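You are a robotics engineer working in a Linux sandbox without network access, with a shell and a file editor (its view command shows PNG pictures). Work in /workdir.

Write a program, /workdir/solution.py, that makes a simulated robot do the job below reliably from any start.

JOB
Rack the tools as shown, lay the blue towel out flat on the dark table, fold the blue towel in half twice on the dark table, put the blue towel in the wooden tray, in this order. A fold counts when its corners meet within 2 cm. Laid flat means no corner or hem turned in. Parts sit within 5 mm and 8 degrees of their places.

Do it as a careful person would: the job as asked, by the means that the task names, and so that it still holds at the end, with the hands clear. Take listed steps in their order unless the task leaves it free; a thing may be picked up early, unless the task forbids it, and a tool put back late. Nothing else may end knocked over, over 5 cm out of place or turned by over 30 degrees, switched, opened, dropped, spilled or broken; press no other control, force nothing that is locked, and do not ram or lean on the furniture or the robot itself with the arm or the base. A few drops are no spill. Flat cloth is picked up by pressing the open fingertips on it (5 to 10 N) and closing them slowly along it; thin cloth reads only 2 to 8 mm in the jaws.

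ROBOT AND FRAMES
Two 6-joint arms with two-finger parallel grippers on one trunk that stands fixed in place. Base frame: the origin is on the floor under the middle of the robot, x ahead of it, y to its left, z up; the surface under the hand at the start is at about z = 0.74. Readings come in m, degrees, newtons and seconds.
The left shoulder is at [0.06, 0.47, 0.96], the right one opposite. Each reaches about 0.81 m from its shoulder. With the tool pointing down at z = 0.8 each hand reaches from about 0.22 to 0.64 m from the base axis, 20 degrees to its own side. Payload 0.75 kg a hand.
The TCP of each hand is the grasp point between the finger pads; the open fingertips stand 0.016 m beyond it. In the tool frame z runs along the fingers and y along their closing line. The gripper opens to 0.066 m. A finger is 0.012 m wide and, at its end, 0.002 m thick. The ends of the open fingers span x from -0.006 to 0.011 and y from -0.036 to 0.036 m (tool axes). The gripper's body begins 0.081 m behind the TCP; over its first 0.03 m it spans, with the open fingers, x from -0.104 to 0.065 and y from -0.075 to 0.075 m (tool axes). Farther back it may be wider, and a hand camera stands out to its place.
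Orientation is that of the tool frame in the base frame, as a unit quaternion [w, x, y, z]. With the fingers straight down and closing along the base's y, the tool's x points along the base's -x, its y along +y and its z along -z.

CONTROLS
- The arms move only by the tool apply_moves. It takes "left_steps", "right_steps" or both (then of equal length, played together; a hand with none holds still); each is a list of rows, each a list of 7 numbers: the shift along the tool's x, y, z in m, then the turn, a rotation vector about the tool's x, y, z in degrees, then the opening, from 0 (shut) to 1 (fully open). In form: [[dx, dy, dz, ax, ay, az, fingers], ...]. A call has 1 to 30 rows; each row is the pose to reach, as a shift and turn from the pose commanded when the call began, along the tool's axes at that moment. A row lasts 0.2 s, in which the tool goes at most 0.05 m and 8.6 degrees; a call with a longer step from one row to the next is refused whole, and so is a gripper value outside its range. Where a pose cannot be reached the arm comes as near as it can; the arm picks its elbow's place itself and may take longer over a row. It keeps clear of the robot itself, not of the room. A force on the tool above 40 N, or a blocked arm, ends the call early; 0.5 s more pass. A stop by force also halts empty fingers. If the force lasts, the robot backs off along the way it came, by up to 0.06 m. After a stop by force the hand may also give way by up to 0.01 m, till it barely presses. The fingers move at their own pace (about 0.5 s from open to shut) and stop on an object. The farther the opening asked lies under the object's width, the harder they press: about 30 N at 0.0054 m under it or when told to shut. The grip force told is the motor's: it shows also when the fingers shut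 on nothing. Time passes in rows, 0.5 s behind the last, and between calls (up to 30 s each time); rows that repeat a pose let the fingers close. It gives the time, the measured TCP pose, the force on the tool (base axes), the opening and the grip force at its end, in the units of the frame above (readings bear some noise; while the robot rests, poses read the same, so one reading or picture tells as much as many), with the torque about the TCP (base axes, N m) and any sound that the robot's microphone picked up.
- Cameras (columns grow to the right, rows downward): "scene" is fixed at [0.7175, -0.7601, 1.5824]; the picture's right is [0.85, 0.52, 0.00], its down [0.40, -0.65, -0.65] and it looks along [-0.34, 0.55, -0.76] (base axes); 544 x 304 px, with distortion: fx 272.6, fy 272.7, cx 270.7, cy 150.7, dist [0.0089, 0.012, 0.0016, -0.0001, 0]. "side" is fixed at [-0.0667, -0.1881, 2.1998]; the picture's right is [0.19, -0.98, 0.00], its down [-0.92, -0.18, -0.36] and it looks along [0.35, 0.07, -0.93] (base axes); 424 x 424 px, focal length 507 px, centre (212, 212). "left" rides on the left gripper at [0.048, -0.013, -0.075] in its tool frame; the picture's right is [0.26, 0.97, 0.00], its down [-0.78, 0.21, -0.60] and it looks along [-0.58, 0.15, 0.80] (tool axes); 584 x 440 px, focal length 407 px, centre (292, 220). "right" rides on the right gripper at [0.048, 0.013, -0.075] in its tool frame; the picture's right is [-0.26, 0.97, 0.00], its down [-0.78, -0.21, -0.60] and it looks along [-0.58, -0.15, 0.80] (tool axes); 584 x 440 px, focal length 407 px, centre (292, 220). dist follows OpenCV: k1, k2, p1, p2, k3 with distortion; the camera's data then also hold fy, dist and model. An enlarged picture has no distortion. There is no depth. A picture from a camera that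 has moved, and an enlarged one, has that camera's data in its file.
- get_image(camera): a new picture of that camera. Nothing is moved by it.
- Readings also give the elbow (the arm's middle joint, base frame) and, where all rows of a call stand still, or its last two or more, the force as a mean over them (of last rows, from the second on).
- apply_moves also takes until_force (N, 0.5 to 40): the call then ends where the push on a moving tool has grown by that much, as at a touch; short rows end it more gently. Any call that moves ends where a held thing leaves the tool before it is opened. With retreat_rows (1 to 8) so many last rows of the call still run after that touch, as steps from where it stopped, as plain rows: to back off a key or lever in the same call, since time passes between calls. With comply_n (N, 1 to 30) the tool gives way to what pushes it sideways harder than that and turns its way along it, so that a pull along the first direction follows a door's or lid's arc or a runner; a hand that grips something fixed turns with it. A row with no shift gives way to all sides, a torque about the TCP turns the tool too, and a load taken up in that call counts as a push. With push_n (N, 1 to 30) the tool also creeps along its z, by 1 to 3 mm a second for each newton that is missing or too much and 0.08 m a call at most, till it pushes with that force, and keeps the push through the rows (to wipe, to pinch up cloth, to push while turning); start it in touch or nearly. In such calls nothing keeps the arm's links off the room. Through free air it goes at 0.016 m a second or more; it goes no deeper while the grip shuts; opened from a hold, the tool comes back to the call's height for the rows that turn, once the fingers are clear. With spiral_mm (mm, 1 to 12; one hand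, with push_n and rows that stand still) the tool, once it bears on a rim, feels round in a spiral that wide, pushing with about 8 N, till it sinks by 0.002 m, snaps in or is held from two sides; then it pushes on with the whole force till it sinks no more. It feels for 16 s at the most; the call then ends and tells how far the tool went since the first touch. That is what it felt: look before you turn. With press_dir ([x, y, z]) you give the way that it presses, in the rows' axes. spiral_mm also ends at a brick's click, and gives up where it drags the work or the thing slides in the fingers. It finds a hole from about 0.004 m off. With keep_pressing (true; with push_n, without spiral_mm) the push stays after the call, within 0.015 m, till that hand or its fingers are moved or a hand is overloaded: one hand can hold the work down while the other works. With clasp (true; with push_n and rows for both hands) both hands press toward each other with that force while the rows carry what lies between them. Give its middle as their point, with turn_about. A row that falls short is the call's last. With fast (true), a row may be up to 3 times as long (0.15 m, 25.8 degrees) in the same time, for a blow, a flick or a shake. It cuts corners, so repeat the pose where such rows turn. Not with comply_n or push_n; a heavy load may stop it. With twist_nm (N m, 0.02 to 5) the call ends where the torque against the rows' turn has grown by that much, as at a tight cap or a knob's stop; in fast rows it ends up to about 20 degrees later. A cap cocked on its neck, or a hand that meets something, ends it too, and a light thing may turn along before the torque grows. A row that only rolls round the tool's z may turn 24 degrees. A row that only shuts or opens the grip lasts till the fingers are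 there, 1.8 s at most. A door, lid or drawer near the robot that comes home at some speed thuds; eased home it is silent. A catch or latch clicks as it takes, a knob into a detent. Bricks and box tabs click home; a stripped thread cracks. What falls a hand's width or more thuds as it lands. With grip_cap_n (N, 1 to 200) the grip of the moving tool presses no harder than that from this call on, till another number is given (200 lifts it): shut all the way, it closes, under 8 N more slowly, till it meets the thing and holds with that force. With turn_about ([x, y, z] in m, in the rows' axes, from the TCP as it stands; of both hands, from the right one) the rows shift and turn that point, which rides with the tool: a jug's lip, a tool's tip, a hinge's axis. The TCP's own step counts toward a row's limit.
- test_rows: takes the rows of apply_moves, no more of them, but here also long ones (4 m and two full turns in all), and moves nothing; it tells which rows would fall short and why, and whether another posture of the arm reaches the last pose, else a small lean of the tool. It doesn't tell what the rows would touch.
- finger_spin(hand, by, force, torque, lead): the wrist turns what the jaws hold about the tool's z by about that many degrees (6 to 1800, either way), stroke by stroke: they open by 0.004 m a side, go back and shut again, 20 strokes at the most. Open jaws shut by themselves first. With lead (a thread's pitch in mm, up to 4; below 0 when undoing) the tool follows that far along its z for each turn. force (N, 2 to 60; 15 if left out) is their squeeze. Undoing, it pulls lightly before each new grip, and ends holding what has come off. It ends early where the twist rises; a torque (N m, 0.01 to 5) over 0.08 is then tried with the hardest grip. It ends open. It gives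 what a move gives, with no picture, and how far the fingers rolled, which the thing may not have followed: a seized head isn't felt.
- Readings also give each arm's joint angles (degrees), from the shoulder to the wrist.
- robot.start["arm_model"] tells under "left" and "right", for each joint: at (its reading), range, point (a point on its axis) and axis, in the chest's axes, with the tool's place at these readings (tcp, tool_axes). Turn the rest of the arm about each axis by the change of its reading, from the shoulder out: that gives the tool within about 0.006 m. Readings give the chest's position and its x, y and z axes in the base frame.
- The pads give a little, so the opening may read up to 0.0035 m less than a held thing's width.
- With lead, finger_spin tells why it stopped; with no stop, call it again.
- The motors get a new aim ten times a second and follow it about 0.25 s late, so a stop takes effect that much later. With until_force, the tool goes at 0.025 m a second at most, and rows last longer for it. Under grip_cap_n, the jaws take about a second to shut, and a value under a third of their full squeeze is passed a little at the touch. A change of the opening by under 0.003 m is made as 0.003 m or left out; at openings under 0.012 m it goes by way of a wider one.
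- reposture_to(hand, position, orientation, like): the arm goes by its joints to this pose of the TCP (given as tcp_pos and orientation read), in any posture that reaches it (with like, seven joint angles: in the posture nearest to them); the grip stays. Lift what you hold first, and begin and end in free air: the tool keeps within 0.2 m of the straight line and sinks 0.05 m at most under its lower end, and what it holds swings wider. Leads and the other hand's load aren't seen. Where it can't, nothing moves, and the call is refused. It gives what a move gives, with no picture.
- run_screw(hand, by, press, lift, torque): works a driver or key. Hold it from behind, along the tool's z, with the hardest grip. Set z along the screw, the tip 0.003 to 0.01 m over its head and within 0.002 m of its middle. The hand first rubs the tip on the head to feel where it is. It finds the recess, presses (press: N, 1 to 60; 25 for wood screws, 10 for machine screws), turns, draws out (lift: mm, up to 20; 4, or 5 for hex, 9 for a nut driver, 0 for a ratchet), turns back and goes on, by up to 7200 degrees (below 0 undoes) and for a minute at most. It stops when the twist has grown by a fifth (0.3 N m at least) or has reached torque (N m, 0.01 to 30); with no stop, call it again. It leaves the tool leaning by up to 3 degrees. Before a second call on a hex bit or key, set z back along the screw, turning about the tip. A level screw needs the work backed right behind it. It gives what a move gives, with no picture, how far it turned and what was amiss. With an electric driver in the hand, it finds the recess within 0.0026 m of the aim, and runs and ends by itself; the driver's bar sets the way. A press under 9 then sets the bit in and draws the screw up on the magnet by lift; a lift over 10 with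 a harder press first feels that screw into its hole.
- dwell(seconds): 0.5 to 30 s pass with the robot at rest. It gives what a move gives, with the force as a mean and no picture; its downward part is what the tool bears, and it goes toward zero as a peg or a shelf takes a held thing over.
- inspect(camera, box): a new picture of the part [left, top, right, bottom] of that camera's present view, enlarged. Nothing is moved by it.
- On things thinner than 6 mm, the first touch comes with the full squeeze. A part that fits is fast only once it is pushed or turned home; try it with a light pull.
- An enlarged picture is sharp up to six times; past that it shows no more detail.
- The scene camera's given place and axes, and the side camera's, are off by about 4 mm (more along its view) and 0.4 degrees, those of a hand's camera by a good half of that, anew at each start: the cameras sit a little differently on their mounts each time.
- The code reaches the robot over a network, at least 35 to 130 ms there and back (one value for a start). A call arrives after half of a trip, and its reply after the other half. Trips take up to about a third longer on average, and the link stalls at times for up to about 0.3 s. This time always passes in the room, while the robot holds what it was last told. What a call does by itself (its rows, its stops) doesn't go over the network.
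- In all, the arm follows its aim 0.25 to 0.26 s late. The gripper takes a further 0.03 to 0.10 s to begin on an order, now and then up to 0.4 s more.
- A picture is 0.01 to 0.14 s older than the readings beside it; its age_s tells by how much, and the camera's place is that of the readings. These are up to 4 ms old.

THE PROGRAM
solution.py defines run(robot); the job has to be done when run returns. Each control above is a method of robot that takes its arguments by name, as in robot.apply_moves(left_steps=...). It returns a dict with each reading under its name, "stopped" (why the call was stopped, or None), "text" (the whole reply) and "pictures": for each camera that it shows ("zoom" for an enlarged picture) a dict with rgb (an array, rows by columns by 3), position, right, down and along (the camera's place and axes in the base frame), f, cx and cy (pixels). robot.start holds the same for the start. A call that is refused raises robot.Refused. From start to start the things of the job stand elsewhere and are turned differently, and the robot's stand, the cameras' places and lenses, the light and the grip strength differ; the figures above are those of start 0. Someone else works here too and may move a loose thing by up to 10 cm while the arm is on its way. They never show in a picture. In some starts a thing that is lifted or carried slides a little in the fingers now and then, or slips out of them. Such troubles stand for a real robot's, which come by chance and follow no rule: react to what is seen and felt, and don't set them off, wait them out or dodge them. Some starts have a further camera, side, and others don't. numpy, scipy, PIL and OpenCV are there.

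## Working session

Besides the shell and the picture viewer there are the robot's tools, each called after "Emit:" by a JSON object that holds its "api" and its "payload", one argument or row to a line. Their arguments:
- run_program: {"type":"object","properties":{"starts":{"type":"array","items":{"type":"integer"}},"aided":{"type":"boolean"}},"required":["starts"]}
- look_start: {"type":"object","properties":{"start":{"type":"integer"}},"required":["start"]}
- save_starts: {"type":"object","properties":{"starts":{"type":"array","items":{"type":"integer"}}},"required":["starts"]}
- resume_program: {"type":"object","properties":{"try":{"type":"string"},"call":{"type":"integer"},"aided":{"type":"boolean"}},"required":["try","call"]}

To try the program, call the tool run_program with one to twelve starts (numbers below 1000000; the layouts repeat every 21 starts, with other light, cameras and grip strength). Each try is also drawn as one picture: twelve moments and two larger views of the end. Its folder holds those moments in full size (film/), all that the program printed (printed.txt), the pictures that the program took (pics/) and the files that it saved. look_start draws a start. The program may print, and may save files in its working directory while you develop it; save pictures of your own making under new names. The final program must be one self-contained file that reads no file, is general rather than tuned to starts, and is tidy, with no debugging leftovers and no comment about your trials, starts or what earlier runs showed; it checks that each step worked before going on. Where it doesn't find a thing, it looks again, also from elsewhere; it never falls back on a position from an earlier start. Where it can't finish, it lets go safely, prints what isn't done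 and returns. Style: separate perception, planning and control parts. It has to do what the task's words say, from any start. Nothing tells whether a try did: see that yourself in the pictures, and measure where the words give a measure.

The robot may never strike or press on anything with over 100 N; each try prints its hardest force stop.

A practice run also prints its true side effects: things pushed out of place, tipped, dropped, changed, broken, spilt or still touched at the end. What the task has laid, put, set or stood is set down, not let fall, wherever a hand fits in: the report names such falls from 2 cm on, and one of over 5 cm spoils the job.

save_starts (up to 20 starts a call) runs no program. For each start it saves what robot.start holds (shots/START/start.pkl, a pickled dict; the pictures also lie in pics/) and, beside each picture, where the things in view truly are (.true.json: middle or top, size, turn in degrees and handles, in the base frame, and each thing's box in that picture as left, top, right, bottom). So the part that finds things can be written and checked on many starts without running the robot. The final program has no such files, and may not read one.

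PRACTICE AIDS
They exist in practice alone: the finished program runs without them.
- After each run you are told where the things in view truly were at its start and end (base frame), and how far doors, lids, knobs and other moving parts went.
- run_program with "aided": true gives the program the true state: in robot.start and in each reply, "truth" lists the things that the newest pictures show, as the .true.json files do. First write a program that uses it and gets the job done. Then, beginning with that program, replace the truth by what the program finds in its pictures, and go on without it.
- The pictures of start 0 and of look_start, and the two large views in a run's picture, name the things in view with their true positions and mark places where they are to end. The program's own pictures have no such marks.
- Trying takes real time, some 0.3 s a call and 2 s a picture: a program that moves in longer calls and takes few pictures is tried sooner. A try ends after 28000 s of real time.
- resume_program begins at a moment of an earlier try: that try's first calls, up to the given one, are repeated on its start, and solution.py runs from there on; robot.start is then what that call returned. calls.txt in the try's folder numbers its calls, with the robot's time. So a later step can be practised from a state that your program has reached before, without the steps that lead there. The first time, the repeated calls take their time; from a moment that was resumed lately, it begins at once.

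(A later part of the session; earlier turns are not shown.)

```bash
cd /workdir; cat src/g_planning.py src/h_towel_plan.py
```

```text
# ======================================================================================
# Planning: free space, postures and routes
# ======================================================================================

class Solid:
    """An upright block with rounded edges; with no half sizes it is a cylinder."""

    def __init__(self, centre, top, half=(0.0, 0.0), yaw=0.0, radius=0.0):
        self.centre, self.top, self.half = np.array(centre[:2], float), top, np.array(half)
        self.axes, self.radius = turn(2, yaw)[:2, :2], radius

    def ground_distance(self, points):
        beyond = np.abs((points[..., :2] - self.centre) @ self.axes) - self.half
        return length(np.maximum(beyond, 0.0)) + np.minimum(beyond.max(-1), 0.0) - self.radius

    def distance(self, points):
        aside, above = self.ground_distance(points), points[..., 2] - self.top
        return np.hypot(np.maximum(aside, 0.0), np.maximum(above, 0.0)) + np.minimum(np.maximum(aside, above), 0.0)


class Room:
    """The things that the arms have to keep clear of, by name."""

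    def __init__(self):
        self.solids = {"base plate": [Solid((0.0, 0.0), 0.835, (0.185, 0.61))]}
        self.wall_y = 0.65

    def distance(self, points, ignore=()):
        nearest = self.wall_y - points[..., 1]
        for name, solids in self.solids.items():
            for solid in solids if name not in ignore else ():
                nearest = np.minimum(nearest, solid.distance(points))
        return nearest

    def free_ground(self, places, ignore=()):
        """How far places on the table are from any thing and from the table's front edge."""
        return np.minimum(self.distance(at_height(places, TABLE_Z), ignore), places[..., 0] - TABLE_FRONT)


Choice = namedtuple("Choice", "index posture cost")


class Planner:
    """Chooses postures and routes for one arm. Postures are true joint angles, paths are arrays of them."""

    FINGERS = 2 * len(FINGER_BALLS)

    def __init__(self, arm, other_arm, room):
        self.arm, self.model, self.other_arm, self.room = arm, arm.model, other_arm, room
        self.load = np.zeros((0, 4))

    def clearance(self, q, opening=None, ignore=(), touch_table=False, other=None):
        """The least gap between the arm, with its load, and anything else.

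        The other arm counts at its present posture, at the one given, or with other=False not at all.
        """
        centres, radii = self.model.balls(q, self.arm.grip if opening is None else opening)
        above_table = centres[..., 2] - radii - TABLE_Z
        gaps = np.minimum(self.room.distance(centres, ignore) - radii, 1.0)
        first = self.FINGERS if touch_table else 0
        gaps = np.minimum(gaps.min(-1), above_table[..., first:].min(-1))
        if len(self.load):
            tool = self.model.forward(q)
            load = tool.p[..., None, :] + self.load[:, :3] @ np.swapaxes(tool.R, -1, -2)
            gaps = np.minimum(gaps, (self.room.distance(load, ignore) - self.load[:, 3]).min(-1))
        if other is not False:
            gaps = np.minimum(gaps, self.gap_to_other(q, self.other_arm.joints if other is None else other))
        return gaps

    def gap_to_other(self, q, other):
        centres, radii = self.model.balls(q, self.arm.grip)
        theirs, their_radii = self.other_arm.model.balls(other, self.other_arm.grip)
        squares = (centres ** 2).sum(-1)[..., None] + (theirs ** 2).sum(-1)[..., None, :] - 2.0 * centres @ np.swapaxes(theirs, -1, -2)
        return (np.sqrt(np.abs(squares)) - radii[:, None] - their_radii).min((-1, -2)) - 0.012

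    def usable(self, poses):
        """Postures for the poses, and their ease; a nearly straight wrist counts as uneasy."""
        q = self.model.inverse(poses)
        return q, np.minimum(self.model.ease(q), np.abs(q[..., 4]) - 10.0)

    def ranked(self, poses, cost, gap=0.03, most=1, **how):
        """The cheapest of the poses that the arm reaches with room to spare."""
        q, ease = self.usable(poses)
        cost = cost + 0.1 * np.maximum(12.0 - ease, 0.0)
        order, free = np.array([i for i in np.argsort(cost) if ease[i] > 0], int), []
        for part in np.array_split(order, len(order) // 60 + 1):
            if len(free) < most:
                free += list(part[self.clearance(q[part], **how) >= gap])
        return [Choice(i, q[i], cost[i]) for i in free[:most]]

    def choose(self, poses, cost, gap=0.03, **how):
        return next(iter(self.ranked(poses, cost, gap, **how)), None)

    def is_smooth(self, path):
        ease = self.model.ease(path)
        return ease.min() > min(ease[0], 0.0) - 3.0 and np.abs(np.diff(path, axis=0)).max() < 20.0

    def route(self, goal, gap=0.03, **how):
        """A path to the goal posture: straight if that is free, else over the things or round by the shoulder."""
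        start = self.arm.command
        a, b = self.model.forward(start).p, self.model.forward(goal).p
        t = np.linspace(0.0, 1.0, 2 * PATH_POINTS)
        ends = np.minimum(self.clearance(np.array([start, goal]), **how), gap) - 0.004
        best = None
        for height, inward in ((0.0, 0.0), (0.95, 0.0), (1.02, 0.0), (1.10, 0.0), (1.02, 0.1), (1.10, 0.15), (1.2, 0.1)):
            up_a, up_b = (at_height(p, max(p[2], height)) for p in (a, b))
            middle = (up_a + up_b) / 2
            corners = np.array([a, up_a, middle + inward * at_height(unit((self.model.shoulder - middle)[:2]), 0.0), up_b, b])
            along = np.append(0.0, np.cumsum(length(np.diff(corners, axis=0)) + 1e-5))
            points = np.stack([np.interp(t * along[-1], along, c) for c in corners.T], -1)
            turning = np.clip((t * along[-1] - 0.6 * along[1]) / (0.4 * along[3] + 0.6 * (along[4] - along[1])), 0.0, 1.0)
            path = self.model.glide(start, goal, points, turning)
            if not self.is_smooth(path):
                path = np.linspace(start, goal, len(t))
            needed = np.minimum(gap - 0.004, np.minimum(ends[0] + 0.25 * length(points - a), ends[1] + 0.25 * length(points - b)))
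            spare = (self.clearance(path, **how) - needed).min()
            if spare >= 0:
                return path
            if best is None or spare > best[0]:
                best = spare, path
        if best is None or best[0] < -0.6 * gap:
            raise Trouble("the %s arm finds no free way" % self.arm.hand)
        return best[1]

    def viewpoint(self, target, distance, pitch=15.0, yaw=None, avoid=()):
        """A posture that shows the target about so; sights near those to avoid cost more. None if out of reach."""
        heading = self.model.heading(target)
        yaws, pitches, distances = options(heading + np.arange(-120, 121, 15), np.arange(-5, 61, 5), np.array([0.85, 1.0, 1.2]) * distance)
        poses = self.model.looking_at(target, yaws, pitches, distances)
        cost = np.abs(pitches - pitch) / 12 + np.abs(distances / distance - 1.0) * 3 + np.abs(wrap(yaws - (heading if yaw is None else yaw))) / 90
        sights = unit(poses.p + poses.R @ self.model.mount.p - target)
        for place in avoid:
            cost += 6.0 * np.maximum(1.0 - length(sights - unit(place - target)) / 0.45, 0.0)
        found = self.choose(poses, cost, gap=0.04, opening=MAX_OPENING)
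        return None if found is None else found[1]


def choose_together(planners, choices, gap=0.012):
    """One of its choices for each hand: the cheapest that keep the arms apart. None if there are none."""
    if not all(choices.values()):
        return None
    if len(choices) == 1:
        return {hand: ranking[0] for hand, ranking in choices.items()}
    pairs = sorted(product(choices["left"], choices["right"]), key=lambda pair: pair[0].cost + pair[1].cost)
    for first in range(0, len(pairs), 100):
        part = pairs[first:first + 100]
        apart = planners["left"].gap_to_other(*(np.array([choice.posture for choice in side]) for side in zip(*part))) >= gap
        if apart.any():
            return dict(zip(HANDS, part[np.argmax(apart)]))
    return None


# ======================================================================================
# Planning: where and how to work the towel
# ======================================================================================

PINCH_OPENING = 0.056
CLOTH_SQUEEZE = 15.0
GRIP_DEPTH = 0.072  # from a corner's tip to the inner finger
GRIP_MIDDLE = GRIP_DEPTH - PINCH_OPENING / 2
FOLD_BIAS = 0.006  # the half that is laid on top needs so much less cloth
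TILT_CREEP = 0.00012  # for each degree of tilt, pressed fingers end so much farther out
GRIP_INSET = GRIP_DEPTH * np.sqrt(0.5)
BEFORE_TABLE = TABLE_FRONT - 0.04  # cloth that hangs here is wiped straight by the table's edge as it is drawn on

# A posture on the cloth, and the side (along the tool's y) of the inner finger.
Pinch = namedtuple("Pinch", "posture inner cost")


def beyond_reach(planner, places, reach):
    return np.maximum(length(places - planner.model.shoulder[:2]) - reach, 0.0)


def plan_lane(planners, room):
    """A free strip along which the right hand can draw out the towel: where its tip is to end, and the direction."""
    x, y, angle = options(np.arange(0.33, 0.44, 0.01), np.arange(-0.12, 0.20, 0.01), np.arange(-60.0, -19.0, 5.0))
    tip, way = np.stack([x, y], -1), direction(angle)
    entry = tip - way * ((x - BEFORE_TABLE) / way[:, 0])[:, None]
    strip = entry[:, None] + np.linspace(0.0, 1.0, 14)[:, None] * (tip + 0.39 * way - entry)[:, None]
    cost = np.maximum(0.10 - room.distance(at_height(strip, TABLE_Z), ["base plate"]), 0.0).max(-1)
    cost += 2.0 * (beyond_reach(planners["right"], entry, 0.70) + beyond_reach(planners["right"], strip[:, -1], 0.66)
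                   + beyond_reach(planners["left"], tip + 0.06 * way, 0.58))
    best = np.argmin(cost + 0.01 * np.abs(angle + 45.0) / 20 + 0.05 * length(tip - [0.36, 0.04]))
    return tip[best], way[best]


def plan_spot(planners, room):
    """Middle of the place for the flat towel, and the way from its near to its far long edge."""
    x, y, angle = options(np.arange(0.39, 0.52, 0.005), np.arange(-0.22, 0.16, 0.01), np.arange(-30.0, 31.0, 5.0))
    centre, way = np.stack([x, y], -1), direction(angle)
    u, v = options(np.linspace(-0.75, 0.75, 7) * TOWEL_SHORT, np.linspace(-0.5, 0.5, 7) * TOWEL_LONG)
    sheet = centre[:, None] + u[:, None] * way[:, None] + v[:, None] * across(way)[:, None]
    cost = np.maximum(0.06 - room.distance(at_height(sheet, TABLE_Z), ["base plate"]), 0.0).max(-1)
    cost += np.maximum(0.08 - room.distance(at_height(sheet, 0.85), ["base plate"]), 0.0).max(-1)
    cost += 2.0 * np.maximum(TABLE_FRONT + 0.035 - sheet[:, u > -0.6 * TOWEL_SHORT, 0], 0.0).max(-1)
    for hand in HANDS:
        cost += beyond_reach(planners[hand], sheet[:, (v * SIDE[hand] > 0.4 * TOWEL_LONG) & (u < 0.6 * TOWEL_SHORT)], 0.62).max(-1)
    best = np.argmin(cost + 0.01 * np.abs(angle) / 30 + 0.02 * length(centre - [0.42, -0.04]))
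    return centre[best], way[best]


def pinch_choices(planner, places, inward, cost=0.0, later_turn=0.0, slack=25.0, anchored=False, z=CLOTH_Z, **how):
    """Postures for a pinch at one of the places that closes about along the inward way, the best first.

    The fingers start either side of the place and meet there; if anchored, they meet where the inner one starts.
    """
    places, inward = np.atleast_2d(places), np.atleast_2d(inward)
    index, flip, off, tilt = options(np.arange(len(places)), (-90.0, 90.0), np.unique(np.linspace(-slack, slack, 11)), np.arange(-24.0, 43.0, 6.0))
    closing = bearing(inward)[index] + off
    follow = direction(closing) * anchored * PINCH_OPENING / 2
    creep = direction(closing + flip) * TILT_CREEP * tilt[:, None]
    poses = tool_at(at_height(places[index] - creep, z), attitude(closing + flip, tilt))
    roll = wrap(closing + flip - planner.model.heading(places[index]))
    cost = (np.broadcast_to(cost, len(places))[index] + np.abs(off) / 20 + np.abs(tilt) / 30 + np.abs(roll) / 200
            + np.maximum(np.maximum(np.abs(roll), np.abs(roll + later_turn)) - 110.0, 0.0) / 20)
    cost += 10.0 * (planner.usable(Pose(poses.p + at_height(follow, 0.0), poses.R))[1] < 0)
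    return [Pinch(choice.posture, -np.sign(flip[choice.index]), choice.cost)
            for choice in planner.ranked(poses, cost, gap=0.006, most=40, opening=PINCH_OPENING, touch_table=True, **how)]


def plan_pinches(planners, places, **how):
    """A Pinch for each hand at its (places, inward ways[, cost, later turn]), or None."""
    return choose_together(planners, {hand: pinch_choices(planners[hand], *place, **how) for hand, place in places.items()})


def hold_choices(planner, place, yaw, slack, upright):
    """Postures with the fingertips at the place and about this yaw; if upright, both tips are at the same height."""
    heading, now = planner.model.heading(place), planner.arm.aim.R[:, 2]
    off, toward, angle = options(np.linspace(-slack, slack, 5), (0.0, 180.0) if upright else np.arange(-80.0, 81.0, 20.0), np.arange(0.0, 100.0, 6.0))
    poses = tool_at(place, tipped(yaw + off, toward + (yaw + off if upright else heading), angle))
    cost = np.abs(off) / 15 + angle / 40 + length(poses.R[:, :, 2] - now) * 2.0
    return planner.ranked(poses, cost, gap=0.005, most=60, touch_table=True, other=False)


def plan_holds(planners, places, yaws, upright=False):
    """Postures in which the hands hold the cloth at these places."""
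    for slack, level in ((10.0, upright), (10.0, False), (60.0, False)):
        found = choose_together(planners, {hand: hold_choices(planners[hand], places[hand], yaw, slack, level) for hand, yaw in yaws.items()})
        if found is not None:
            return {hand: choice.posture for hand, choice in found.items()}
    raise Trouble("the arms cannot hold the towel there")


def lane_cost(room, centre, way, half):
    """How badly things are in the way of cloth that is drawn over the table's edge to these places."""
    u, v = options(np.linspace(-1.0, 1.0, 7) * half[0], np.linspace(-1.0, 1.0, 9) * half[1])
    sheet = centre[:, None] + u[:, None] * way[:, None] + v[:, None] * across(way)[:, None]
    entry = centre - way * ((centre[:, 0] - TABLE_FRONT) / way[:, 0])[:, None]
    lane = np.concatenate([sheet, entry[:, None] + v[:9, None] * [0.0, 1.0]], 1)
    return (np.maximum(0.035 - room.distance(at_height(lane, TABLE_Z), ["base plate"]), 0.0).max(-1)
            + np.maximum(0.07 - room.distance(at_height(lane, 0.85), ["base plate"]), 0.0).max(-1)
            + 2.0 * np.maximum(TABLE_FRONT + 0.02 - sheet[..., 0], 0.0).max(-1))


def plan_strip(planners, room):
    """Middle of the place for the once folded towel, and the way from its open edge to its fold.

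    Both hands have to reach its middle line, one behind the other.
    """
    x, y, angle = options(np.arange(0.35, 0.47, 0.01), np.arange(-0.16, 0.16, 0.02), np.arange(-35.0, 36.0, 5.0))
    centre, way = np.stack([x, y], -1), direction(angle)
    cost = 100.0 * lane_cost(room, centre, way, (TOWEL_SHORT / 4, TOWEL_LONG / 2)) + np.abs(angle) / 50
    ends = {hand: centre + 0.045 * way + SIDE[hand] * (TOWEL_LONG / 2 - 0.025) * across(way) for hand in HANDS}
    cost += 30.0 * sum(beyond_reach(planners[hand], ends[hand], 0.62) for hand in HANDS)
    far_hand = np.where(y + 0.003 * angle > 0, 1.0, -1.0)
    cost += np.abs(y * far_hand - 0.07) * 5.0 + np.abs(angle * far_hand - 25.0) / 30
    best = None
    for i in np.argsort(cost)[:25]:
        side = far_hand[i] * 0.045 * way[i]
        found = plan_pinches(planners, {"left": (centre[i] + side, across(way[i])), "right": (centre[i] - side, across(way[i]))}, slack=0.0, other=False)
        total = cost[i] + (sum(pinch.cost for pinch in found.values()) if found else 100.0)
        if best is None or total < best[0]:
            best = total, centre[i], way[i]
    return best[1:]


def plan_packet(room):
    """Middle of the place for the twice folded towel, which is drawn straight ahead."""
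    centre = np.stack(options([0.39], np.arange(-0.12, 0.10, 0.01)), -1)
    way = np.tile([1.0, 0.0], (len(centre), 1))
    return centre[np.argmin(lane_cost(room, centre, way, (TOWEL_LONG / 4, TOWEL_SHORT / 4 + 0.03)) + 0.02 * np.abs(centre[:, 1] + 0.02))]
```

```bash
cd /workdir; cat src/m_control.py src/p_survey.py
```

```text
# ======================================================================================
# Control: moving the arms
# ======================================================================================

NO_CAP = 200.0  # the grip cap that leaves the full squeeze


class Arm:
    """What is known of one arm: its model, the joint angles last commanded and the latest readings."""

    def __init__(self, hand, start):
        self.hand = hand
        self.model = ArmModel(hand, start)
        self.take_readings(start)
        self.command = self.joints
        self.command_known = True
        self.grip = self.width

    def take_readings(self, reply):
        w, x, y, z = reply[self.hand + "_orientation"]
        self.read = Pose(np.array(reply[self.hand + "_tcp_pos"]), Rotation.from_quat([x, y, z, w]).as_matrix())
        self.angles = [float(angle) for angle in reply[self.hand + "_joint angles"]]
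        self.force = np.array(reply.get(self.hand + "_mean force", reply[self.hand + "_force"]))
        self.width = reply[self.hand + "_gripper_width"]
        self.squeeze = reply[self.hand + "_finger_force"]

    @property
    def joints(self):
        return self.model.true_joints(self.read, self.angles)

    @property
    def command(self):
        """The true joint angles that the arm would have without the sag and friction of its joints."""
        return self._sent + self.model.errors[:6]

    @command.setter
    def command(self, q):
        self._sent = q - self.model.errors[:6]

    @property
    def pose(self):
        """Where the tool truly is."""
        return self.model.forward(self.joints)

    @property
    def aim(self):
        return self.model.forward(self.command)

    @property
    def fingertip(self):
        return self.pose.p + self.pose.R @ FINGERTIP

    def allowing_for_lag(self, target):
        """The aim that brings the tool to the target if it keeps its present lag."""
        pose, aim = self.pose, self.aim
        return Pose(target.p + aim.p - pose.p, aim.R @ pose.R.T @ target.R)

    def rows(self, path, grips):
        p, R = self.model.forward(self._sent)
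        poses = self.model.forward(path - self.model.errors[:6])
        shifts, turns = (poses.p - p) @ R, to_rotvec(R.T @ poses.R)
        return np.column_stack([shifts, turns, np.clip(grips / MAX_OPENING, 0.0, 1.0)]).tolist()


def eased(count):
    """Fractions of a way for so many rows, with a gentle start and end."""
    speed = np.minimum(np.minimum(np.arange(count) + 1, count - np.arange(count)), 2.5)
    return np.cumsum(speed) / speed.sum()


def resampled(path, fractions):
    return np.stack([np.interp(fractions, np.linspace(0.0, 1.0, len(path)), column) for column in path.T], -1)


class Body:
    """Both arms and the cameras. All poses and angles are true ones; the readings' errors are dealt with here."""

    ROW_TIME = 0.2

    def __init__(self, robot):
        self.robot = robot
        self.room = Room()
        self.arms = {hand: Arm(hand, robot.start) for hand in HANDS}
        self.models = {hand: arm.model for hand, arm in self.arms.items()}
        self.planners = {hand: Planner(self.arms[hand], self.arms[OTHER[hand]], self.room) for hand in HANDS}
        self.fixed_cameras = [name for name in robot.start["pictures"] if name not in HANDS]
        self.reply = robot.start

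    def _call(self, name, **arguments):
        self.reply = getattr(self.robot, name)(**arguments)
        for arm in self.arms.values():
            arm.take_readings(self.reply)

    def look(self, camera):
        """A new view, with the robot's own parts marked as blocked."""
        picture = self.robot.get_image(camera=camera)["pictures"][camera]
        view = View(picture, self.models[camera], self.arms[camera].width) if camera in HANDS else View(picture)
        for hand, arm in self.arms.items():
            if hand != camera:
                view.hide_balls(*arm.model.balls(arm.joints, arm.width))
        return view

    def wait(self, seconds):
        self._call("dwell", seconds=seconds)

    def play(self, rows, grips=None, **how):
        """Run rows of joint angles, the same number for each hand. Returns whether all of them were run."""
        count = len(next(iter(rows.values())))
        grips = {hand: np.broadcast_to((grips or {}).get(hand, self.arms[hand].grip), count) for hand in rows}
        for part in np.array_split(np.arange(count), -(-count // 30)):
            steps = {hand + "_steps": self.arms[hand].rows(rows[hand][part], grips[hand][part]) for hand in rows}
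            self._call("apply_moves", **steps, **how)
            cut_short = bool(self.reply["stopped"]) or any("out of reach" in key for key in self.reply)
            for hand in rows:
                arm = self.arms[hand]
                arm.grip, arm.command = float(grips[hand][part[-1]]), rows[hand][part[-1]]
                if cut_short:
                    arm.command, arm.command_known = arm.joints, False
                elif "push_n" in how:
                    aim = arm.aim
                    way = aim.R @ how.get("press_dir", (0.0, 0.0, 1.0))
                    crept = way * ((arm.pose.p - aim.p) @ way + 0.003)
                    arm.command, arm.command_known = arm.model.inverse(Pose(aim.p + crept, aim.R)), False
            if cut_short:
                return False
        return True

    def follow(self, paths, speed=0.2, hold=0, grips=None, **how):
        """Lead the hands along their paths in step, at this speed at the most, and stay for some rows."""
        fine = np.linspace(0.0, 1.0, 129)
        costs = np.full(128, 1e-4)
        for hand, path in paths.items():
            q = resampled(path, fine)
            p, R = self.models[hand].forward(q)
            costs = np.max([costs, length(np.diff(p, axis=0)) / (speed * self.ROW_TIME), np.abs(np.diff(q, axis=0)).max(1) / 12.0,
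                            length(to_rotvec(np.swapaxes(R[:-1], 1, 2) @ R[1:])) / 7.8], 0)
        count = int(np.ceil(costs.sum()))
        while np.diff(eased(count), prepend=0.0).max() * costs.sum() > 1.0:
            count += 1
        stations = np.interp(np.append(eased(count), [1.0] * hold) * costs.sum(), np.append(0.0, np.cumsum(costs)), fine)
        return self.play({hand: resampled(path, stations) for hand, path in paths.items()}, grips, **how)

    def glide(self, goals, speed=0.2, hold=0, grips=None):
        """Go straight to these postures."""
        paths = {hand: self.models[hand].glide(self.arms[hand].command, goal) for hand, goal in goals.items()}
        return self.follow(paths, speed, hold, grips)

    def travel(self, goals, speed=0.2, hold=0, grips=None, gap=0.03, **how):
        """Go to these postures by free routes; both arms at once if they keep clear of each other that way."""
        for hand in goals:
            self.regain_command(hand)
        if len(goals) == 2:
            paths = {hand: self.planners[hand].route(goal, gap, other=False, **how) for hand, goal in goals.items()}
            apart = [self.planners["left"].clearance(paths["left"], other=other, **how) for other in (paths["right"], False)]
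            if (apart[0] >= np.minimum(apart[1], min(apart[0][0], apart[0][-1], 0.03))).all():
                return self.follow(paths, speed, hold, grips)
        order = sorted(goals, key=lambda hand: -self.planners[hand].clearance(goals[hand], **how))
        return all([self.follow({hand: self.planners[hand].route(goals[hand], gap, **how)}, speed, hold, grips) for hand in order])

    def shift(self, aims, speed=0.1, hold=0, grips=None, **how):
        """Move the aims straight to poses nearby."""
        paths = {hand: self.models[hand].straight(self.arms[hand].command, aim) for hand, aim in aims.items()}
        for hand, path in paths.items():
            if np.abs(np.diff(path, axis=0)).max() > 20.0:
                paths[hand] = self.models[hand].glide(self.arms[hand].command, path[-1])
        return self.follow(paths, speed, hold, grips, **how)

    def lift(self, hands, height, speed=0.1, **how):
        """Raise the hands by this height, or by as much of it as their joints allow."""
        aims = {}
        for hand in hands:
            arm = self.arms[hand]
            ease = arm.model.ease(arm.model.straight(arm.command, raised(arm.aim, height)))
            aims[hand] = raised(arm.aim, height * np.cumprod(ease[1:] > min(ease[0], 0.0) - 1.0).mean())
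        return self.shift(aims, speed, **how)

    def settle(self, targets, speed=0.08, **how):
        """Move so that the tools, not just their aims, come to the targets."""
        return self.shift({hand: self.arms[hand].allowing_for_lag(t) for hand, t in targets.items()}, speed, 1, **how)

    def set_grips(self, grips, rows=1, **how):
        """Open or shut the fingers evenly over so many rows, the arms at rest."""
        t = np.arange(1, rows + 1) / rows
        ramps = {hand: self.arms[hand].grip + t * (grip - self.arms[hand].grip) for hand, grip in grips.items()}
        return self.play({hand: np.tile(self.arms[hand].command, (rows, 1)) for hand in grips}, ramps, **how)

    def pushing(self, hands, force, way=-UP):
        """What a call needs to push with this force: one hand this way, two hands each along its fingers."""
        first, *others = hands
        return {"push_n": force} if others else {"push_n": force, "press_dir": (self.arms[first].aim.R.T @ way).tolist()}

    def press(self, hands, force, rows, way=-UP, **how):
        """Creep on till the tools push with that force."""
        return self.set_grips({hand: self.arms[hand].grip for hand in hands}, rows, **self.pushing(hands, force, way), **how)

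    def regain_command(self, hand):
        """In free air, give the arm an absolute pose again after a call that ended at an unknown one."""
        arm = self.arms[hand]
        if not arm.command_known:
            pose = raised(arm.read, 0.008)
            x, y, z, w = Rotation.from_matrix(pose.R).as_quat()
            try:
                self._call("reposture_to", hand=hand, position=pose.p.tolist(), orientation=[w, x, y, z], like=arm.angles)
            except self.robot.Refused:
                return
            arm.command, arm.command_known = arm.model.inverse(pose) + arm.model.errors[:6], True


# ======================================================================================
# Control: first look round
# ======================================================================================

# Views for the calibration and the first search: spot on the table (y toward the hand's own
# side), yaw (toward that side), pitch, distance and lean.
SURVEY = (((0.46, 0.06), -55.0, 32.0, 0.42, 0.0),
          ((0.47, 0.16), -100.0, 18.0, 0.38, 10.0),
          ((0.42, 0.36), -120.0, 12.0, 0.38, -10.0),
          ((0.58, 0.26), -25.0, 28.0, 0.40, 12.0),
          ((0.38, 0.22), -20.0, 2.0, 0.34, -12.0),
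          ((0.45, 0.44), 35.0, 15.0, 0.38, 0.0),
          ((0.55, 0.46), 0.0, 26.0, 0.40, -12.0))


def survey(body):
    """Look over the table with both hands and calibrate the arms on those views."""
    views = []
    for (x, y), yaw, pitch, distance, lean in SURVEY:
        goals = {hand: model.inverse(model.looking_at((x, SIDE[hand] * y, TABLE_Z), SIDE[hand] * yaw, pitch, distance, SIDE[hand] * lean))
                 for hand, model in body.models.items()}
        body.glide(goals, hold=2, grips=dict.fromkeys(HANDS, MAX_OPENING))
        views += [body.look(hand) for hand in HANDS]
    matches = calibrate(body.models, views)
    return views, matches
```

```bash
cd /workdir; cat src/r_towel.py
```

```text
# ======================================================================================
# Control: the towel
# ======================================================================================

class Slip(Exception):
    """The fingers did not get the thing, or have lost it."""


class TowelWork:
    """Spreads, folds and puts away the towel."""

    def __init__(self, body, place):
        self.body, self.arms, self.planners, self.room = body, body.arms, body.planners, body.room
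        self.place = place
        self.inner = {}
        self.misses = []
        self.lead, self.force = None, 8.0  #DEV

    def holds(self, hand):
        return self.arms[hand].grip == 0 and self.arms[hand].width > 0.001

    def park(self, *hands):
        goals = {}
        for hand in hands:
            model, place = self.body.models[hand], np.array([0.36, SIDE[hand] * 0.34, 1.06])
            goals[hand] = model.inverse(Pose(place, attitude(model.heading(place), 10.0)))
        self.body.travel({hand: goal for hand, goal in goals.items() if np.abs(goal - self.arms[hand].command).max() > 1.0})

    def view_from_above(self, hand, place, distance, avoid=()):
        spot = at_height(place, TABLE_Z)
        goal = self.planners[hand].viewpoint(spot, distance, 10.0, avoid=avoid)
        if goal is None:
            return None
        self.body.travel({hand: goal}, hold=2, grips={hand: MAX_OPENING})
        return self.body.look(hand)

    def map_towel(self, hands=HANDS, least=2):
        """Look at the towel from above till its whole outline is seen."""
        views, target = [], self.place
        for _ in range(5):
            hand = min(hands, key=lambda h: length(target - self.body.models[h].shoulder[:2]) + 0.1 * sum(v.model.hand == h for v in views))
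            if OTHER[hand] in hands and length(self.arms[OTHER[hand]].pose.p[:2] - target) < 0.25:
                self.park(OTHER[hand])
            view = self.view_from_above(hand, target, 0.40, [v.pose.p for v in views])
            if view is None:
                break
            views.append(view)
            towel = TowelMap(views)
            if not towel.found:
                continue
            self.place, unseen = towel.centre, towel.unseen_rim()
            if len(unseen) < 10 and len(views) >= least:
                break
            target = towel.centre if len(unseen) < 10 else (towel.centre + unseen[np.argmax(length(unseen - towel.centre))]) / 2
        towel = TowelMap(views)
        note('MAP area %.3f misfit %.4f' % (towel.area / TOWEL_LONG / TOWEL_SHORT, towel.misfit(towel.rectangle().size)), towel.rectangle().size, [round(c.flaw, 1) for c in towel.corners()], corners(self.body.robot))  #DEV
        return towel

    def work_fingers(self, hands, openings, force, anchored, **how):
        """Take the pressing fingers through these openings; if anchored, the hands go along so that the inner finger stays."""
        first = self.arms[next(iter(hands))].grip
        t = (openings - first) / (openings[-1] - first + 1e-9)
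        quiver = np.outer(np.arange(len(t)) % 2, np.eye(6)[5]) * 0.6
        rows = {}
        for hand in hands:
            arm = self.arms[hand]
            shift = anchored * self.inner[hand] * (arm.grip - openings[-1]) / 2 * unit(arm.aim.R[:2, 1])
            rows[hand] = resampled(arm.model.straight(arm.command, Pose(arm.aim.p + at_height(shift, 0.0), arm.aim.R)), t) + quiver * (not anchored)
        self.body.play(rows, {hand: np.append(openings[3:], [openings[-1]] * 3) if hand == self.lead else openings for hand in hands}, **self.body.pushing(hands, force), **how)

    def close_on_cloth(self, targets, force, anchored):
        """From just above the targets: press the open fingertips on the cloth and close them slowly along it."""
        for height in (0.01, -0.001):
            self.body.settle({hand: raised(t, height) for hand, t in targets.items()}, grips=dict.fromkeys(targets, PINCH_OPENING))
        self.body.press(targets, force, 4)
        for hand in targets: show(self.body, hand, 'pressed %s' % (self.arms[hand].pose.p - targets[hand].p))  #DEV
        self.work_fingers(targets, np.concatenate([[PINCH_OPENING] * 3 * bool(self.lead), np.linspace(PINCH_OPENING, 0.0, 9)[1:], [0.0] * 3]), force, anchored, grip_cap_n=CLOTH_SQUEEZE)
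        for cap in (0.8 * CLOTH_SQUEEZE, CLOTH_SQUEEZE):
            weak = [hand for hand in targets if self.holds(hand) and self.arms[hand].squeeze < 0.5 * CLOTH_SQUEEZE]
            if weak:
                self.body.set_grips(dict.fromkeys(weak, 0.0), grip_cap_n=cap)
        note('pinched', *['%s %.1f/%.0f' % (h, self.arms[h].width * 1e3, self.arms[h].squeeze) for h in targets])  #DEV

    def pinch(self, pinches, thickness=0.001, anchored=False):
        """Pinch the cloth as planned; a hand that gets too little of it tries again, with more weight on one finger."""
        if pinches is None:
            note('no pinch plan')  #DEV
            raise Slip
        targets = {hand: self.body.models[hand].forward(pinch.posture) for hand, pinch in pinches.items()}
        self.inner.update({hand: pinch.inner for hand, pinch in pinches.items()})
        above = {hand: self.body.models[hand].inverse(raised(t, 0.06)) for hand, t in targets.items()}
        self.body.travel(above, hold=1, grips=dict.fromkeys(pinches, PINCH_OPENING), gap=0.02)
        for hand in pinches: self.body.look(hand)  #DEV
        self.body.settle({hand: raised(t, 0.028) for hand, t in targets.items()})
        for force, lean in ((self.force, 0.0), (10.0, 1.0), (10.0, -1.0)):
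            self.close_on_cloth({hand: Pose(t.p, t.R @ turn(0, lean)) for hand, t in targets.items()}, force, anchored)
            for hand in targets: self.body.look(hand)  #DEV
            targets = {hand: t for hand, t in targets.items() if self.arms[hand].width <= thickness}
            if not targets:
                return
            self.open_on_cloth(targets, anchored)
            self.body.lift(targets, 0.04)
        self.misses += [t.p[:2] for t in targets.values()]
        raise Slip

    def plan(self, places, **how):
        busy = any(self.holds(hand) for hand in HANDS if hand not in places)
        return plan_pinches(self.planners, places, other=None if busy else False, **how)

    def pinch_corner(self, hand, corner, later_turn=0.0):
        self.pinch(self.plan({hand: (corner.place + GRIP_MIDDLE * corner.inward, corner.inward, 0.0, later_turn)}))

    def lower(self, hands, height, shift=np.zeros(2), floor=CLOTH_Z):
        """Bring the fingertips down to this height over the floor."""
        self.body.settle({hand: tool_at(at_height(self.arms[hand].fingertip[:2] + shift, floor + height), self.arms[hand].pose.R) for hand in hands})

    def open_on_cloth(self, hands, anchored=True):
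        """Opened while they press, the fingers pull their pleat smooth again."""
        self.work_fingers(hands, np.append(np.linspace(0.012, PINCH_OPENING, 7), PINCH_OPENING), 5.0, anchored, grip_cap_n=NO_CAP)

    def let_go(self, hands, smooth=True, floor=CLOTH_Z):
        """Open the fingers and draw them up."""
        if smooth:
            self.lower(hands, -0.001, floor=floor)
            self.body.press(hands, 5.0, 3)
            self.open_on_cloth(hands)
        else:
            self.body.set_grips(dict.fromkeys(hands, 0.025), grip_cap_n=NO_CAP)
        self.body.lift(hands, 0.09)

    def yaws(self, turned=0.0):
        return {hand: yaw_of(arm.aim.R) + turned for hand, arm in self.arms.items()}

    def carry(self, middle, z, apart, yaws, speed=0.15, hold=0, upright=False):
        """Bring the hands either side of the middle, so far apart from right to left; their distance changes evenly."""
        goals = plan_holds(self.planners, {hand: at_height(middle + SIDE[hand] * apart / 2, z) for hand in yaws}, yaws, upright)
        paths = {hand: self.body.models[hand].glide(self.arms[hand].command, goal) for hand, goal in goals.items()}
        if len(goals) == 2:
            t = np.linspace(0.0, 1.0, PATH_POINTS)[:, None]
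            tools = {hand: self.body.models[hand].forward(paths[hand]) for hand in HANDS}
            left, right = (tools[hand].p + tools[hand].R @ FINGERTIP for hand in HANDS)
            span = unit(left - right) * ((1 - t) * length(left[0] - right[0]) + t * length(apart))
            paths = {hand: self.body.models[hand].glide(paths[hand][0], goals[hand], (left + right + SIDE[hand] * span) / 2 - tools[hand].R @ FINGERTIP)
                     for hand in HANDS}
        self.body.follow(paths, speed, hold)
        if not all(self.holds(hand) for hand in goals):
            note('LOST')  #DEV
            raise Slip

    def lay(self, yaws, end, way, drop, apart=np.zeros(2), run_in=0.06, floor=CLOTH_Z, wipe=False):
        """Let the cloth hang by its drop, then draw it down along the way so that the hands stop about the end."""
        hands = sorted(yaws)
        tips = np.array([self.arms[hand].fingertip[:2] for hand in hands])
        start = end - (drop + run_in) * way
        stations = [(start, drop + 0.06, apart), (start + 0.2 * run_in * way, drop + 0.005, apart), (end - drop * way, drop - 0.02, apart)]
        if wipe:
            start, abreast = end - way * (end[0] - BEFORE_TABLE) / way[0], np.array([0.0, length(apart)])
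            height = min(drop - 0.05, length(end - start) - 0.11)
            stations = [(start, drop + 0.08, abreast), (start, height, abreast), (end - (height + 0.025) * way, height, apart)]
        span = unit(tips[0] - tips[-1]) * min(length(tips[0] - tips[-1]), length(apart))
        for height, speed in ((0.05, 0.1), (drop + 0.09, 0.18)):
            self.carry(tips.mean(0), floor + height, span, {hand: self.yaws()[hand] for hand in hands}, speed)
        for n, (middle, height, span) in enumerate(stations):
            turned = wrap(bearing(span) - bearing(apart))
            self.carry(middle, floor + height, span, {hand: yaw + turned for hand, yaw in yaws.items()}, 0.12 if n else 0.15, hold=0 if n else 3)
            if n == 0: note('hung', corners(self.body.robot) if self.body.look('scene') else 0)  #DEV
        self.carry(end - 0.02 * way, floor + 0.025, apart, yaws, 0.10, upright=True)
        self.lower(hands, 0.007, 0.02 * way, floor)
        note('laid', corners(self.body.robot) if self.body.look('scene') else 0, [(self.arms[h].fingertip[:2] * 1e3).round() for h in hands])  #DEV

    def set_down(self, centre):
        """Put on the table whatever the hands still hold, and open them."""
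        idle = [hand for hand in HANDS if not self.holds(hand)]
        for hand in idle:
            if self.arms[hand].grip == 0 or self.arms[hand].fingertip[2] < TABLE_Z + 0.03:
                self.let_go([hand], smooth=False)
        for hand in HANDS:
            arm = self.arms[hand]
            if self.holds(hand) and arm.fingertip[2] > TABLE_Z + 0.08:
                self.park(*idle)
                with suppress(Slip):
                    for z in (max(arm.fingertip[2], TABLE_Z + 0.40), TABLE_Z + 0.04):
                        self.carry(centre + [0.03, 0.05 * SIDE[hand]], z, np.zeros(2), {hand: self.yaws()[hand]})
            if arm.grip == 0:
                self.let_go([hand], smooth=False)

    def pick_heap(self, towel):
        """Pinch an outer tip of the heap with the right hand."""
        rim = towel.outline[::6]
        share, inward, _ = towel.around(rim)
        places = rim + 0.04 * inward
        cost = 12.0 * share + sum(2.0 * (length(places - miss) < 0.04) for miss in self.misses)
        found = self.plan({"right": (places, inward, cost)})
        if found is None:
            raise Trouble("the towel is out of reach")
        self.park("left")
        self.pinch(found)

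    def hang_and_draw(self, tip, way):
        """Let the towel hang from the right hand, then draw it over the table's edge so that its lowest tip trails."""
        arm, none = self.arms["right"], np.zeros(2)
        shoulder, here = arm.model.shoulder[:2], arm.fingertip[:2]
        entry = tip - way * (tip[0] - BEFORE_TABLE) / way[0]
        self.carry(shoulder + unit(here - shoulder) * min(length(here - shoulder), 0.58), 1.20, none, {"right": self.yaws()["right"]}, 0.2)
        for place, z in ((entry, 1.19), (entry, 1.04), (tip + 0.06 * way, 1.04), (tip + 0.38 * way, 0.775)):
            self.carry(place, z, none, {"right": bearing(way) + 90.0 * np.sign(self.inner["right"])}, 0.18)
        self.lower(["right"], 0.006, 0.015 * way)

    def trailing_corner(self, target, way):
        """The far end of the towel that the right hand has drawn out, as the left hand's camera shows it."""
        views = []
        for _ in range(3):
            views.append(self.view_from_above("left", target, 0.30, [v.pose.p for v in views]))
            if views[-1] is None:
                break
            towel = TowelMap(views)
            if not towel.found:
                target = target + 0.08 * way
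                continue
            target = towel.outline[np.argmax(length(towel.outline - self.arms["right"].fingertip[:2]))]
            tip = towel.tip_near(target, 0.02)
            if tip is not None:
                return towel.corner(tip)
        raise Slip

    def hold_two_points(self, towel):
        """Draw the towel out by tip after tip till a true corner trails, and take that with the left hand as well."""
        tip, way = plan_lane(self.planners, self.room)
        self.pick_heap(towel)
        for worst in (2.8, 3.5, np.inf):
            self.hang_and_draw(tip, way)
            corner = self.trailing_corner(tip + 0.03 * way, way)
            reach = length(corner.place - self.arms["right"].fingertip[:2])
            note('tip', corner, reach, corners(self.body.robot))  #DEV
            if reach > 0.29 and corner.flaw < worst:
                self.pinch_corner("left", corner, wrap(-90.0 - bearing(corner.inward)))
                return corner
            self.let_go(["right"], smooth=False)
            self.park("left")
            self.pinch_corner("right", corner)
        raise Slip

    def wing_corner(self, expected):
        """The true corner near this place whose long edge runs to the left hand."""
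        views, held = [], self.arms["left"].fingertip[:2]
        for _ in range(2):
            views.append(self.view_from_above("right", expected, 0.30, [v.pose.p for v in views]))
            towel = views[-1] and TowelMap(views)
            if not (towel and towel.found):
                break
            note('wing', towel.corners(), expected, corners(self.body.robot))  #DEV
            for corner in sorted(towel.corners(), key=lambda c: c.flaw):
                if corner.flaw < 1.6 and length(corner.place - held) > 0.26 and corner.long_edge @ unit(held - corner.place) > 0.85:
                    return corner
        raise Slip

    def open_out(self, towel, centre, way):
        """Lay the towel doubled between two far points, take both ends of a long edge and lay it again from those."""
        corner = self.hold_two_points(towel)
        sideways = across(way)
        handed = np.sign(across(corner.inward) @ corner.long_edge)
        trailing = handed * way  # the wing with the long edge falls on this side, on top of the other
        line = (self.arms["right"].fingertip - self.arms["left"].fingertip)[:2]
        slant = np.clip(handed * wrap(bearing(corner.long_edge) - bearing(line)), 10.0, 45.0)
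        edge_yaw = self.yaws()["left"] + wrap(bearing(-sideways) - bearing(corner.long_edge))
        yaws = {"left": edge_yaw + handed * slant, "right": bearing(sideways) - 90.0 * np.sign(self.inner["right"])}
        span = min(length(line) + 0.012, TOWEL_DIAGONAL - 2 * GRIP_DEPTH)
        self.lay(yaws, centre - 0.10 * trailing, -trailing, 0.21, span * sideways, wipe=handed < 0)
        self.let_go(["right"], smooth=False)
        wing = self.wing_corner(self.arms["left"].fingertip[:2] + 0.32 * direction(bearing(-sideways) + handed * slant))
        turned = wrap(bearing(sideways) - bearing(wing.long_edge))
        self.pinch_corner("right", wing, turned)
        self.lay_flat({"left": edge_yaw, "right": self.yaws(turned)["right"]}, centre, trailing, TOWEL_LONG)

    def lay_flat(self, yaws, centre, way, hem):
        """Lay the towel down from the two hands that hold this length of a long edge."""
        drop = np.hypot(TOWEL_SHORT - GRIP_INSET, TOWEL_LONG - hem)
        apart = (hem - 2 * GRIP_INSET) * across(way) * np.sign(way[0])
        self.lay(yaws, centre + (drop - TOWEL_SHORT / 2) * way, way, drop, apart, wipe=way[0] > 0)
        self.let_go(HANDS)

    def lay_again(self, towel, centre, way):
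        """Take the best open stretch of a long edge by its ends, and lay the towel down from it with the same face up.

        Returns False if there is no such stretch within reach.
        """
        hems = [hem for hem in towel.hems() if hem.length > 0.25]
        note('hems', [(h.length, [(e.place, e.flaw) for e in h.ends]) for h in hems])  #DEV
        for hem in sorted(hems, key=lambda h: 0.02 * sum(end.flaw for end in h.ends) - min(h.length, TOWEL_LONG)):
            ends = dict(zip(HANDS, sorted(hem.ends, key=lambda end: -end.place @ across(way))))
            turns = {hand: wrap(bearing(-SIDE[hand] * across(way)) - bearing(end.long_edge)) for hand, end in ends.items()}
            found = self.plan({hand: (end.place + GRIP_MIDDLE * end.inward, end.inward, 0.0, turns[hand]) for hand, end in ends.items()}, anchored=True)
            if found is None:
                continue
            self.pinch(found, anchored=True)
            forward = np.sign(across(ends["left"].long_edge) @ -ends["left"].inward)
            self.lay_flat({hand: self.yaws(turns[hand])[hand] for hand in HANDS}, centre, forward * way, min(hem.length, TOWEL_LONG))
            return True
        return False

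    def spread(self, centre, way):
        """Work the towel till it lies flat, and return its map."""
        relaid_at = 0.0
        for _ in range(12):
            towel = self.map_towel()
            if towel.is_flat():
                return towel
            share = towel.area / (TOWEL_LONG * TOWEL_SHORT)
            hopeful = share > 0.9 or share > max(0.55, relaid_at + 0.03)
            with suppress(Slip):
                relaid_at = share
                if not (hopeful and self.lay_again(towel, centre, way)):
                    relaid_at = 0.0
                    self.open_out(towel, centre, way)
            self.set_down(centre)
            self.place = centre
        raise Trouble("the towel does not come to lie flat")

    def fold(self, towel, k, centre, onward, open_side=None):
        """Lift the towel along its middle line across its k-th axis, and draw it down so that the halves lie on each other."""
        box = towel.rectangle()
        way = box.axes[k]
        insets = [0.025 if open_side is None else 0.03 if side * across(way) @ open_side > 0 else 0.015 for side in (1, -1)]
        ends = [towel.middle_line(box.centre + side * (box.size[1 - k] / 2 - inset) * across(way), way) for side, inset in zip((1, -1), insets)]
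        plans = []
        for left, right in (ends, ends[::-1]):
            ahead = -across(unit(left - right)) * FOLD_BIAS
            plans.append((self.plan({"left": (left - ahead, way), "right": (right - ahead, way)}, slack=0.0), left - right))
        found, apart = min(plans, key=lambda plan: sum(pinch.cost for pinch in plan[0].values()) if plan[0] else np.inf)
        self.lead = None if open_side is None or not VAR.get('lead') else "right" if apart @ open_side > 0 else "left"  #DEV
        self.force = 8.0 if open_side is None else VAR.get('F', 8.0)  #DEV
        self.pinch(found)
        self.lead, self.force = None, 8.0  #DEV
        turned = wrap(bearing(across(onward)) - bearing(apart))
        drop = (box.size[k] - PINCH_OPENING) / 2
        self.lay(self.yaws(turned), centre + (drop - box.size[k] / 4) * onward, onward, drop, length(apart) * across(onward), wipe=True)
        self.let_go(HANDS, smooth=False)

    def into_tray(self, towel, tray):
        """Take the folded towel by its last fold and draw it over the tray's rim."""
        box = towel.rectangle()
        outward = box.axes[0] * np.sign(box.axes[0][0])
        edge = towel.middle_line(box.centre + (box.size[0] / 2 - 0.03) * outward, across(outward)) + 0.03 * outward
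        self.park("left")
        self.pinch(self.plan({"right": (edge - 0.02 * outward, -outward)}, slack=0.0, anchored=True), anchored=True)
        arm, drop, none = self.arms["right"], TOWEL_LONG / 2 - 0.025, np.zeros(2)
        yaw = min((bearing(tray.axes[0]) + side for side in (-90.0, 90.0)), key=lambda yaw: abs(wrap(yaw - arm.model.heading(tray.centre))))
        way = tray.axes[0] * np.sign(tray.axes[0][1])
        rim = tray.centre - 0.12 * way
        for height in (0.05, drop + 0.10):
            self.carry(arm.fingertip[:2] - 0.3 * min(height, 0.1) * outward, TABLE_Z + height, none, {"right": self.yaws()["right"]})
        for along, height in ((-0.04, drop + 0.09), (-0.04, drop + 0.015), (0.10, 0.09), (0.18, 0.035)):
            self.carry(rim + along * way, TABLE_Z + height, none, {"right": yaw}, hold=2 * (along < 0))
            note('tray', corners(self.body.robot) if self.body.look('scene') else 0)  #DEV
        self.lower(["right"], 0.008, 0.01 * way, TABLE_Z + 0.008)
        self.let_go(["right"], smooth=False)
```

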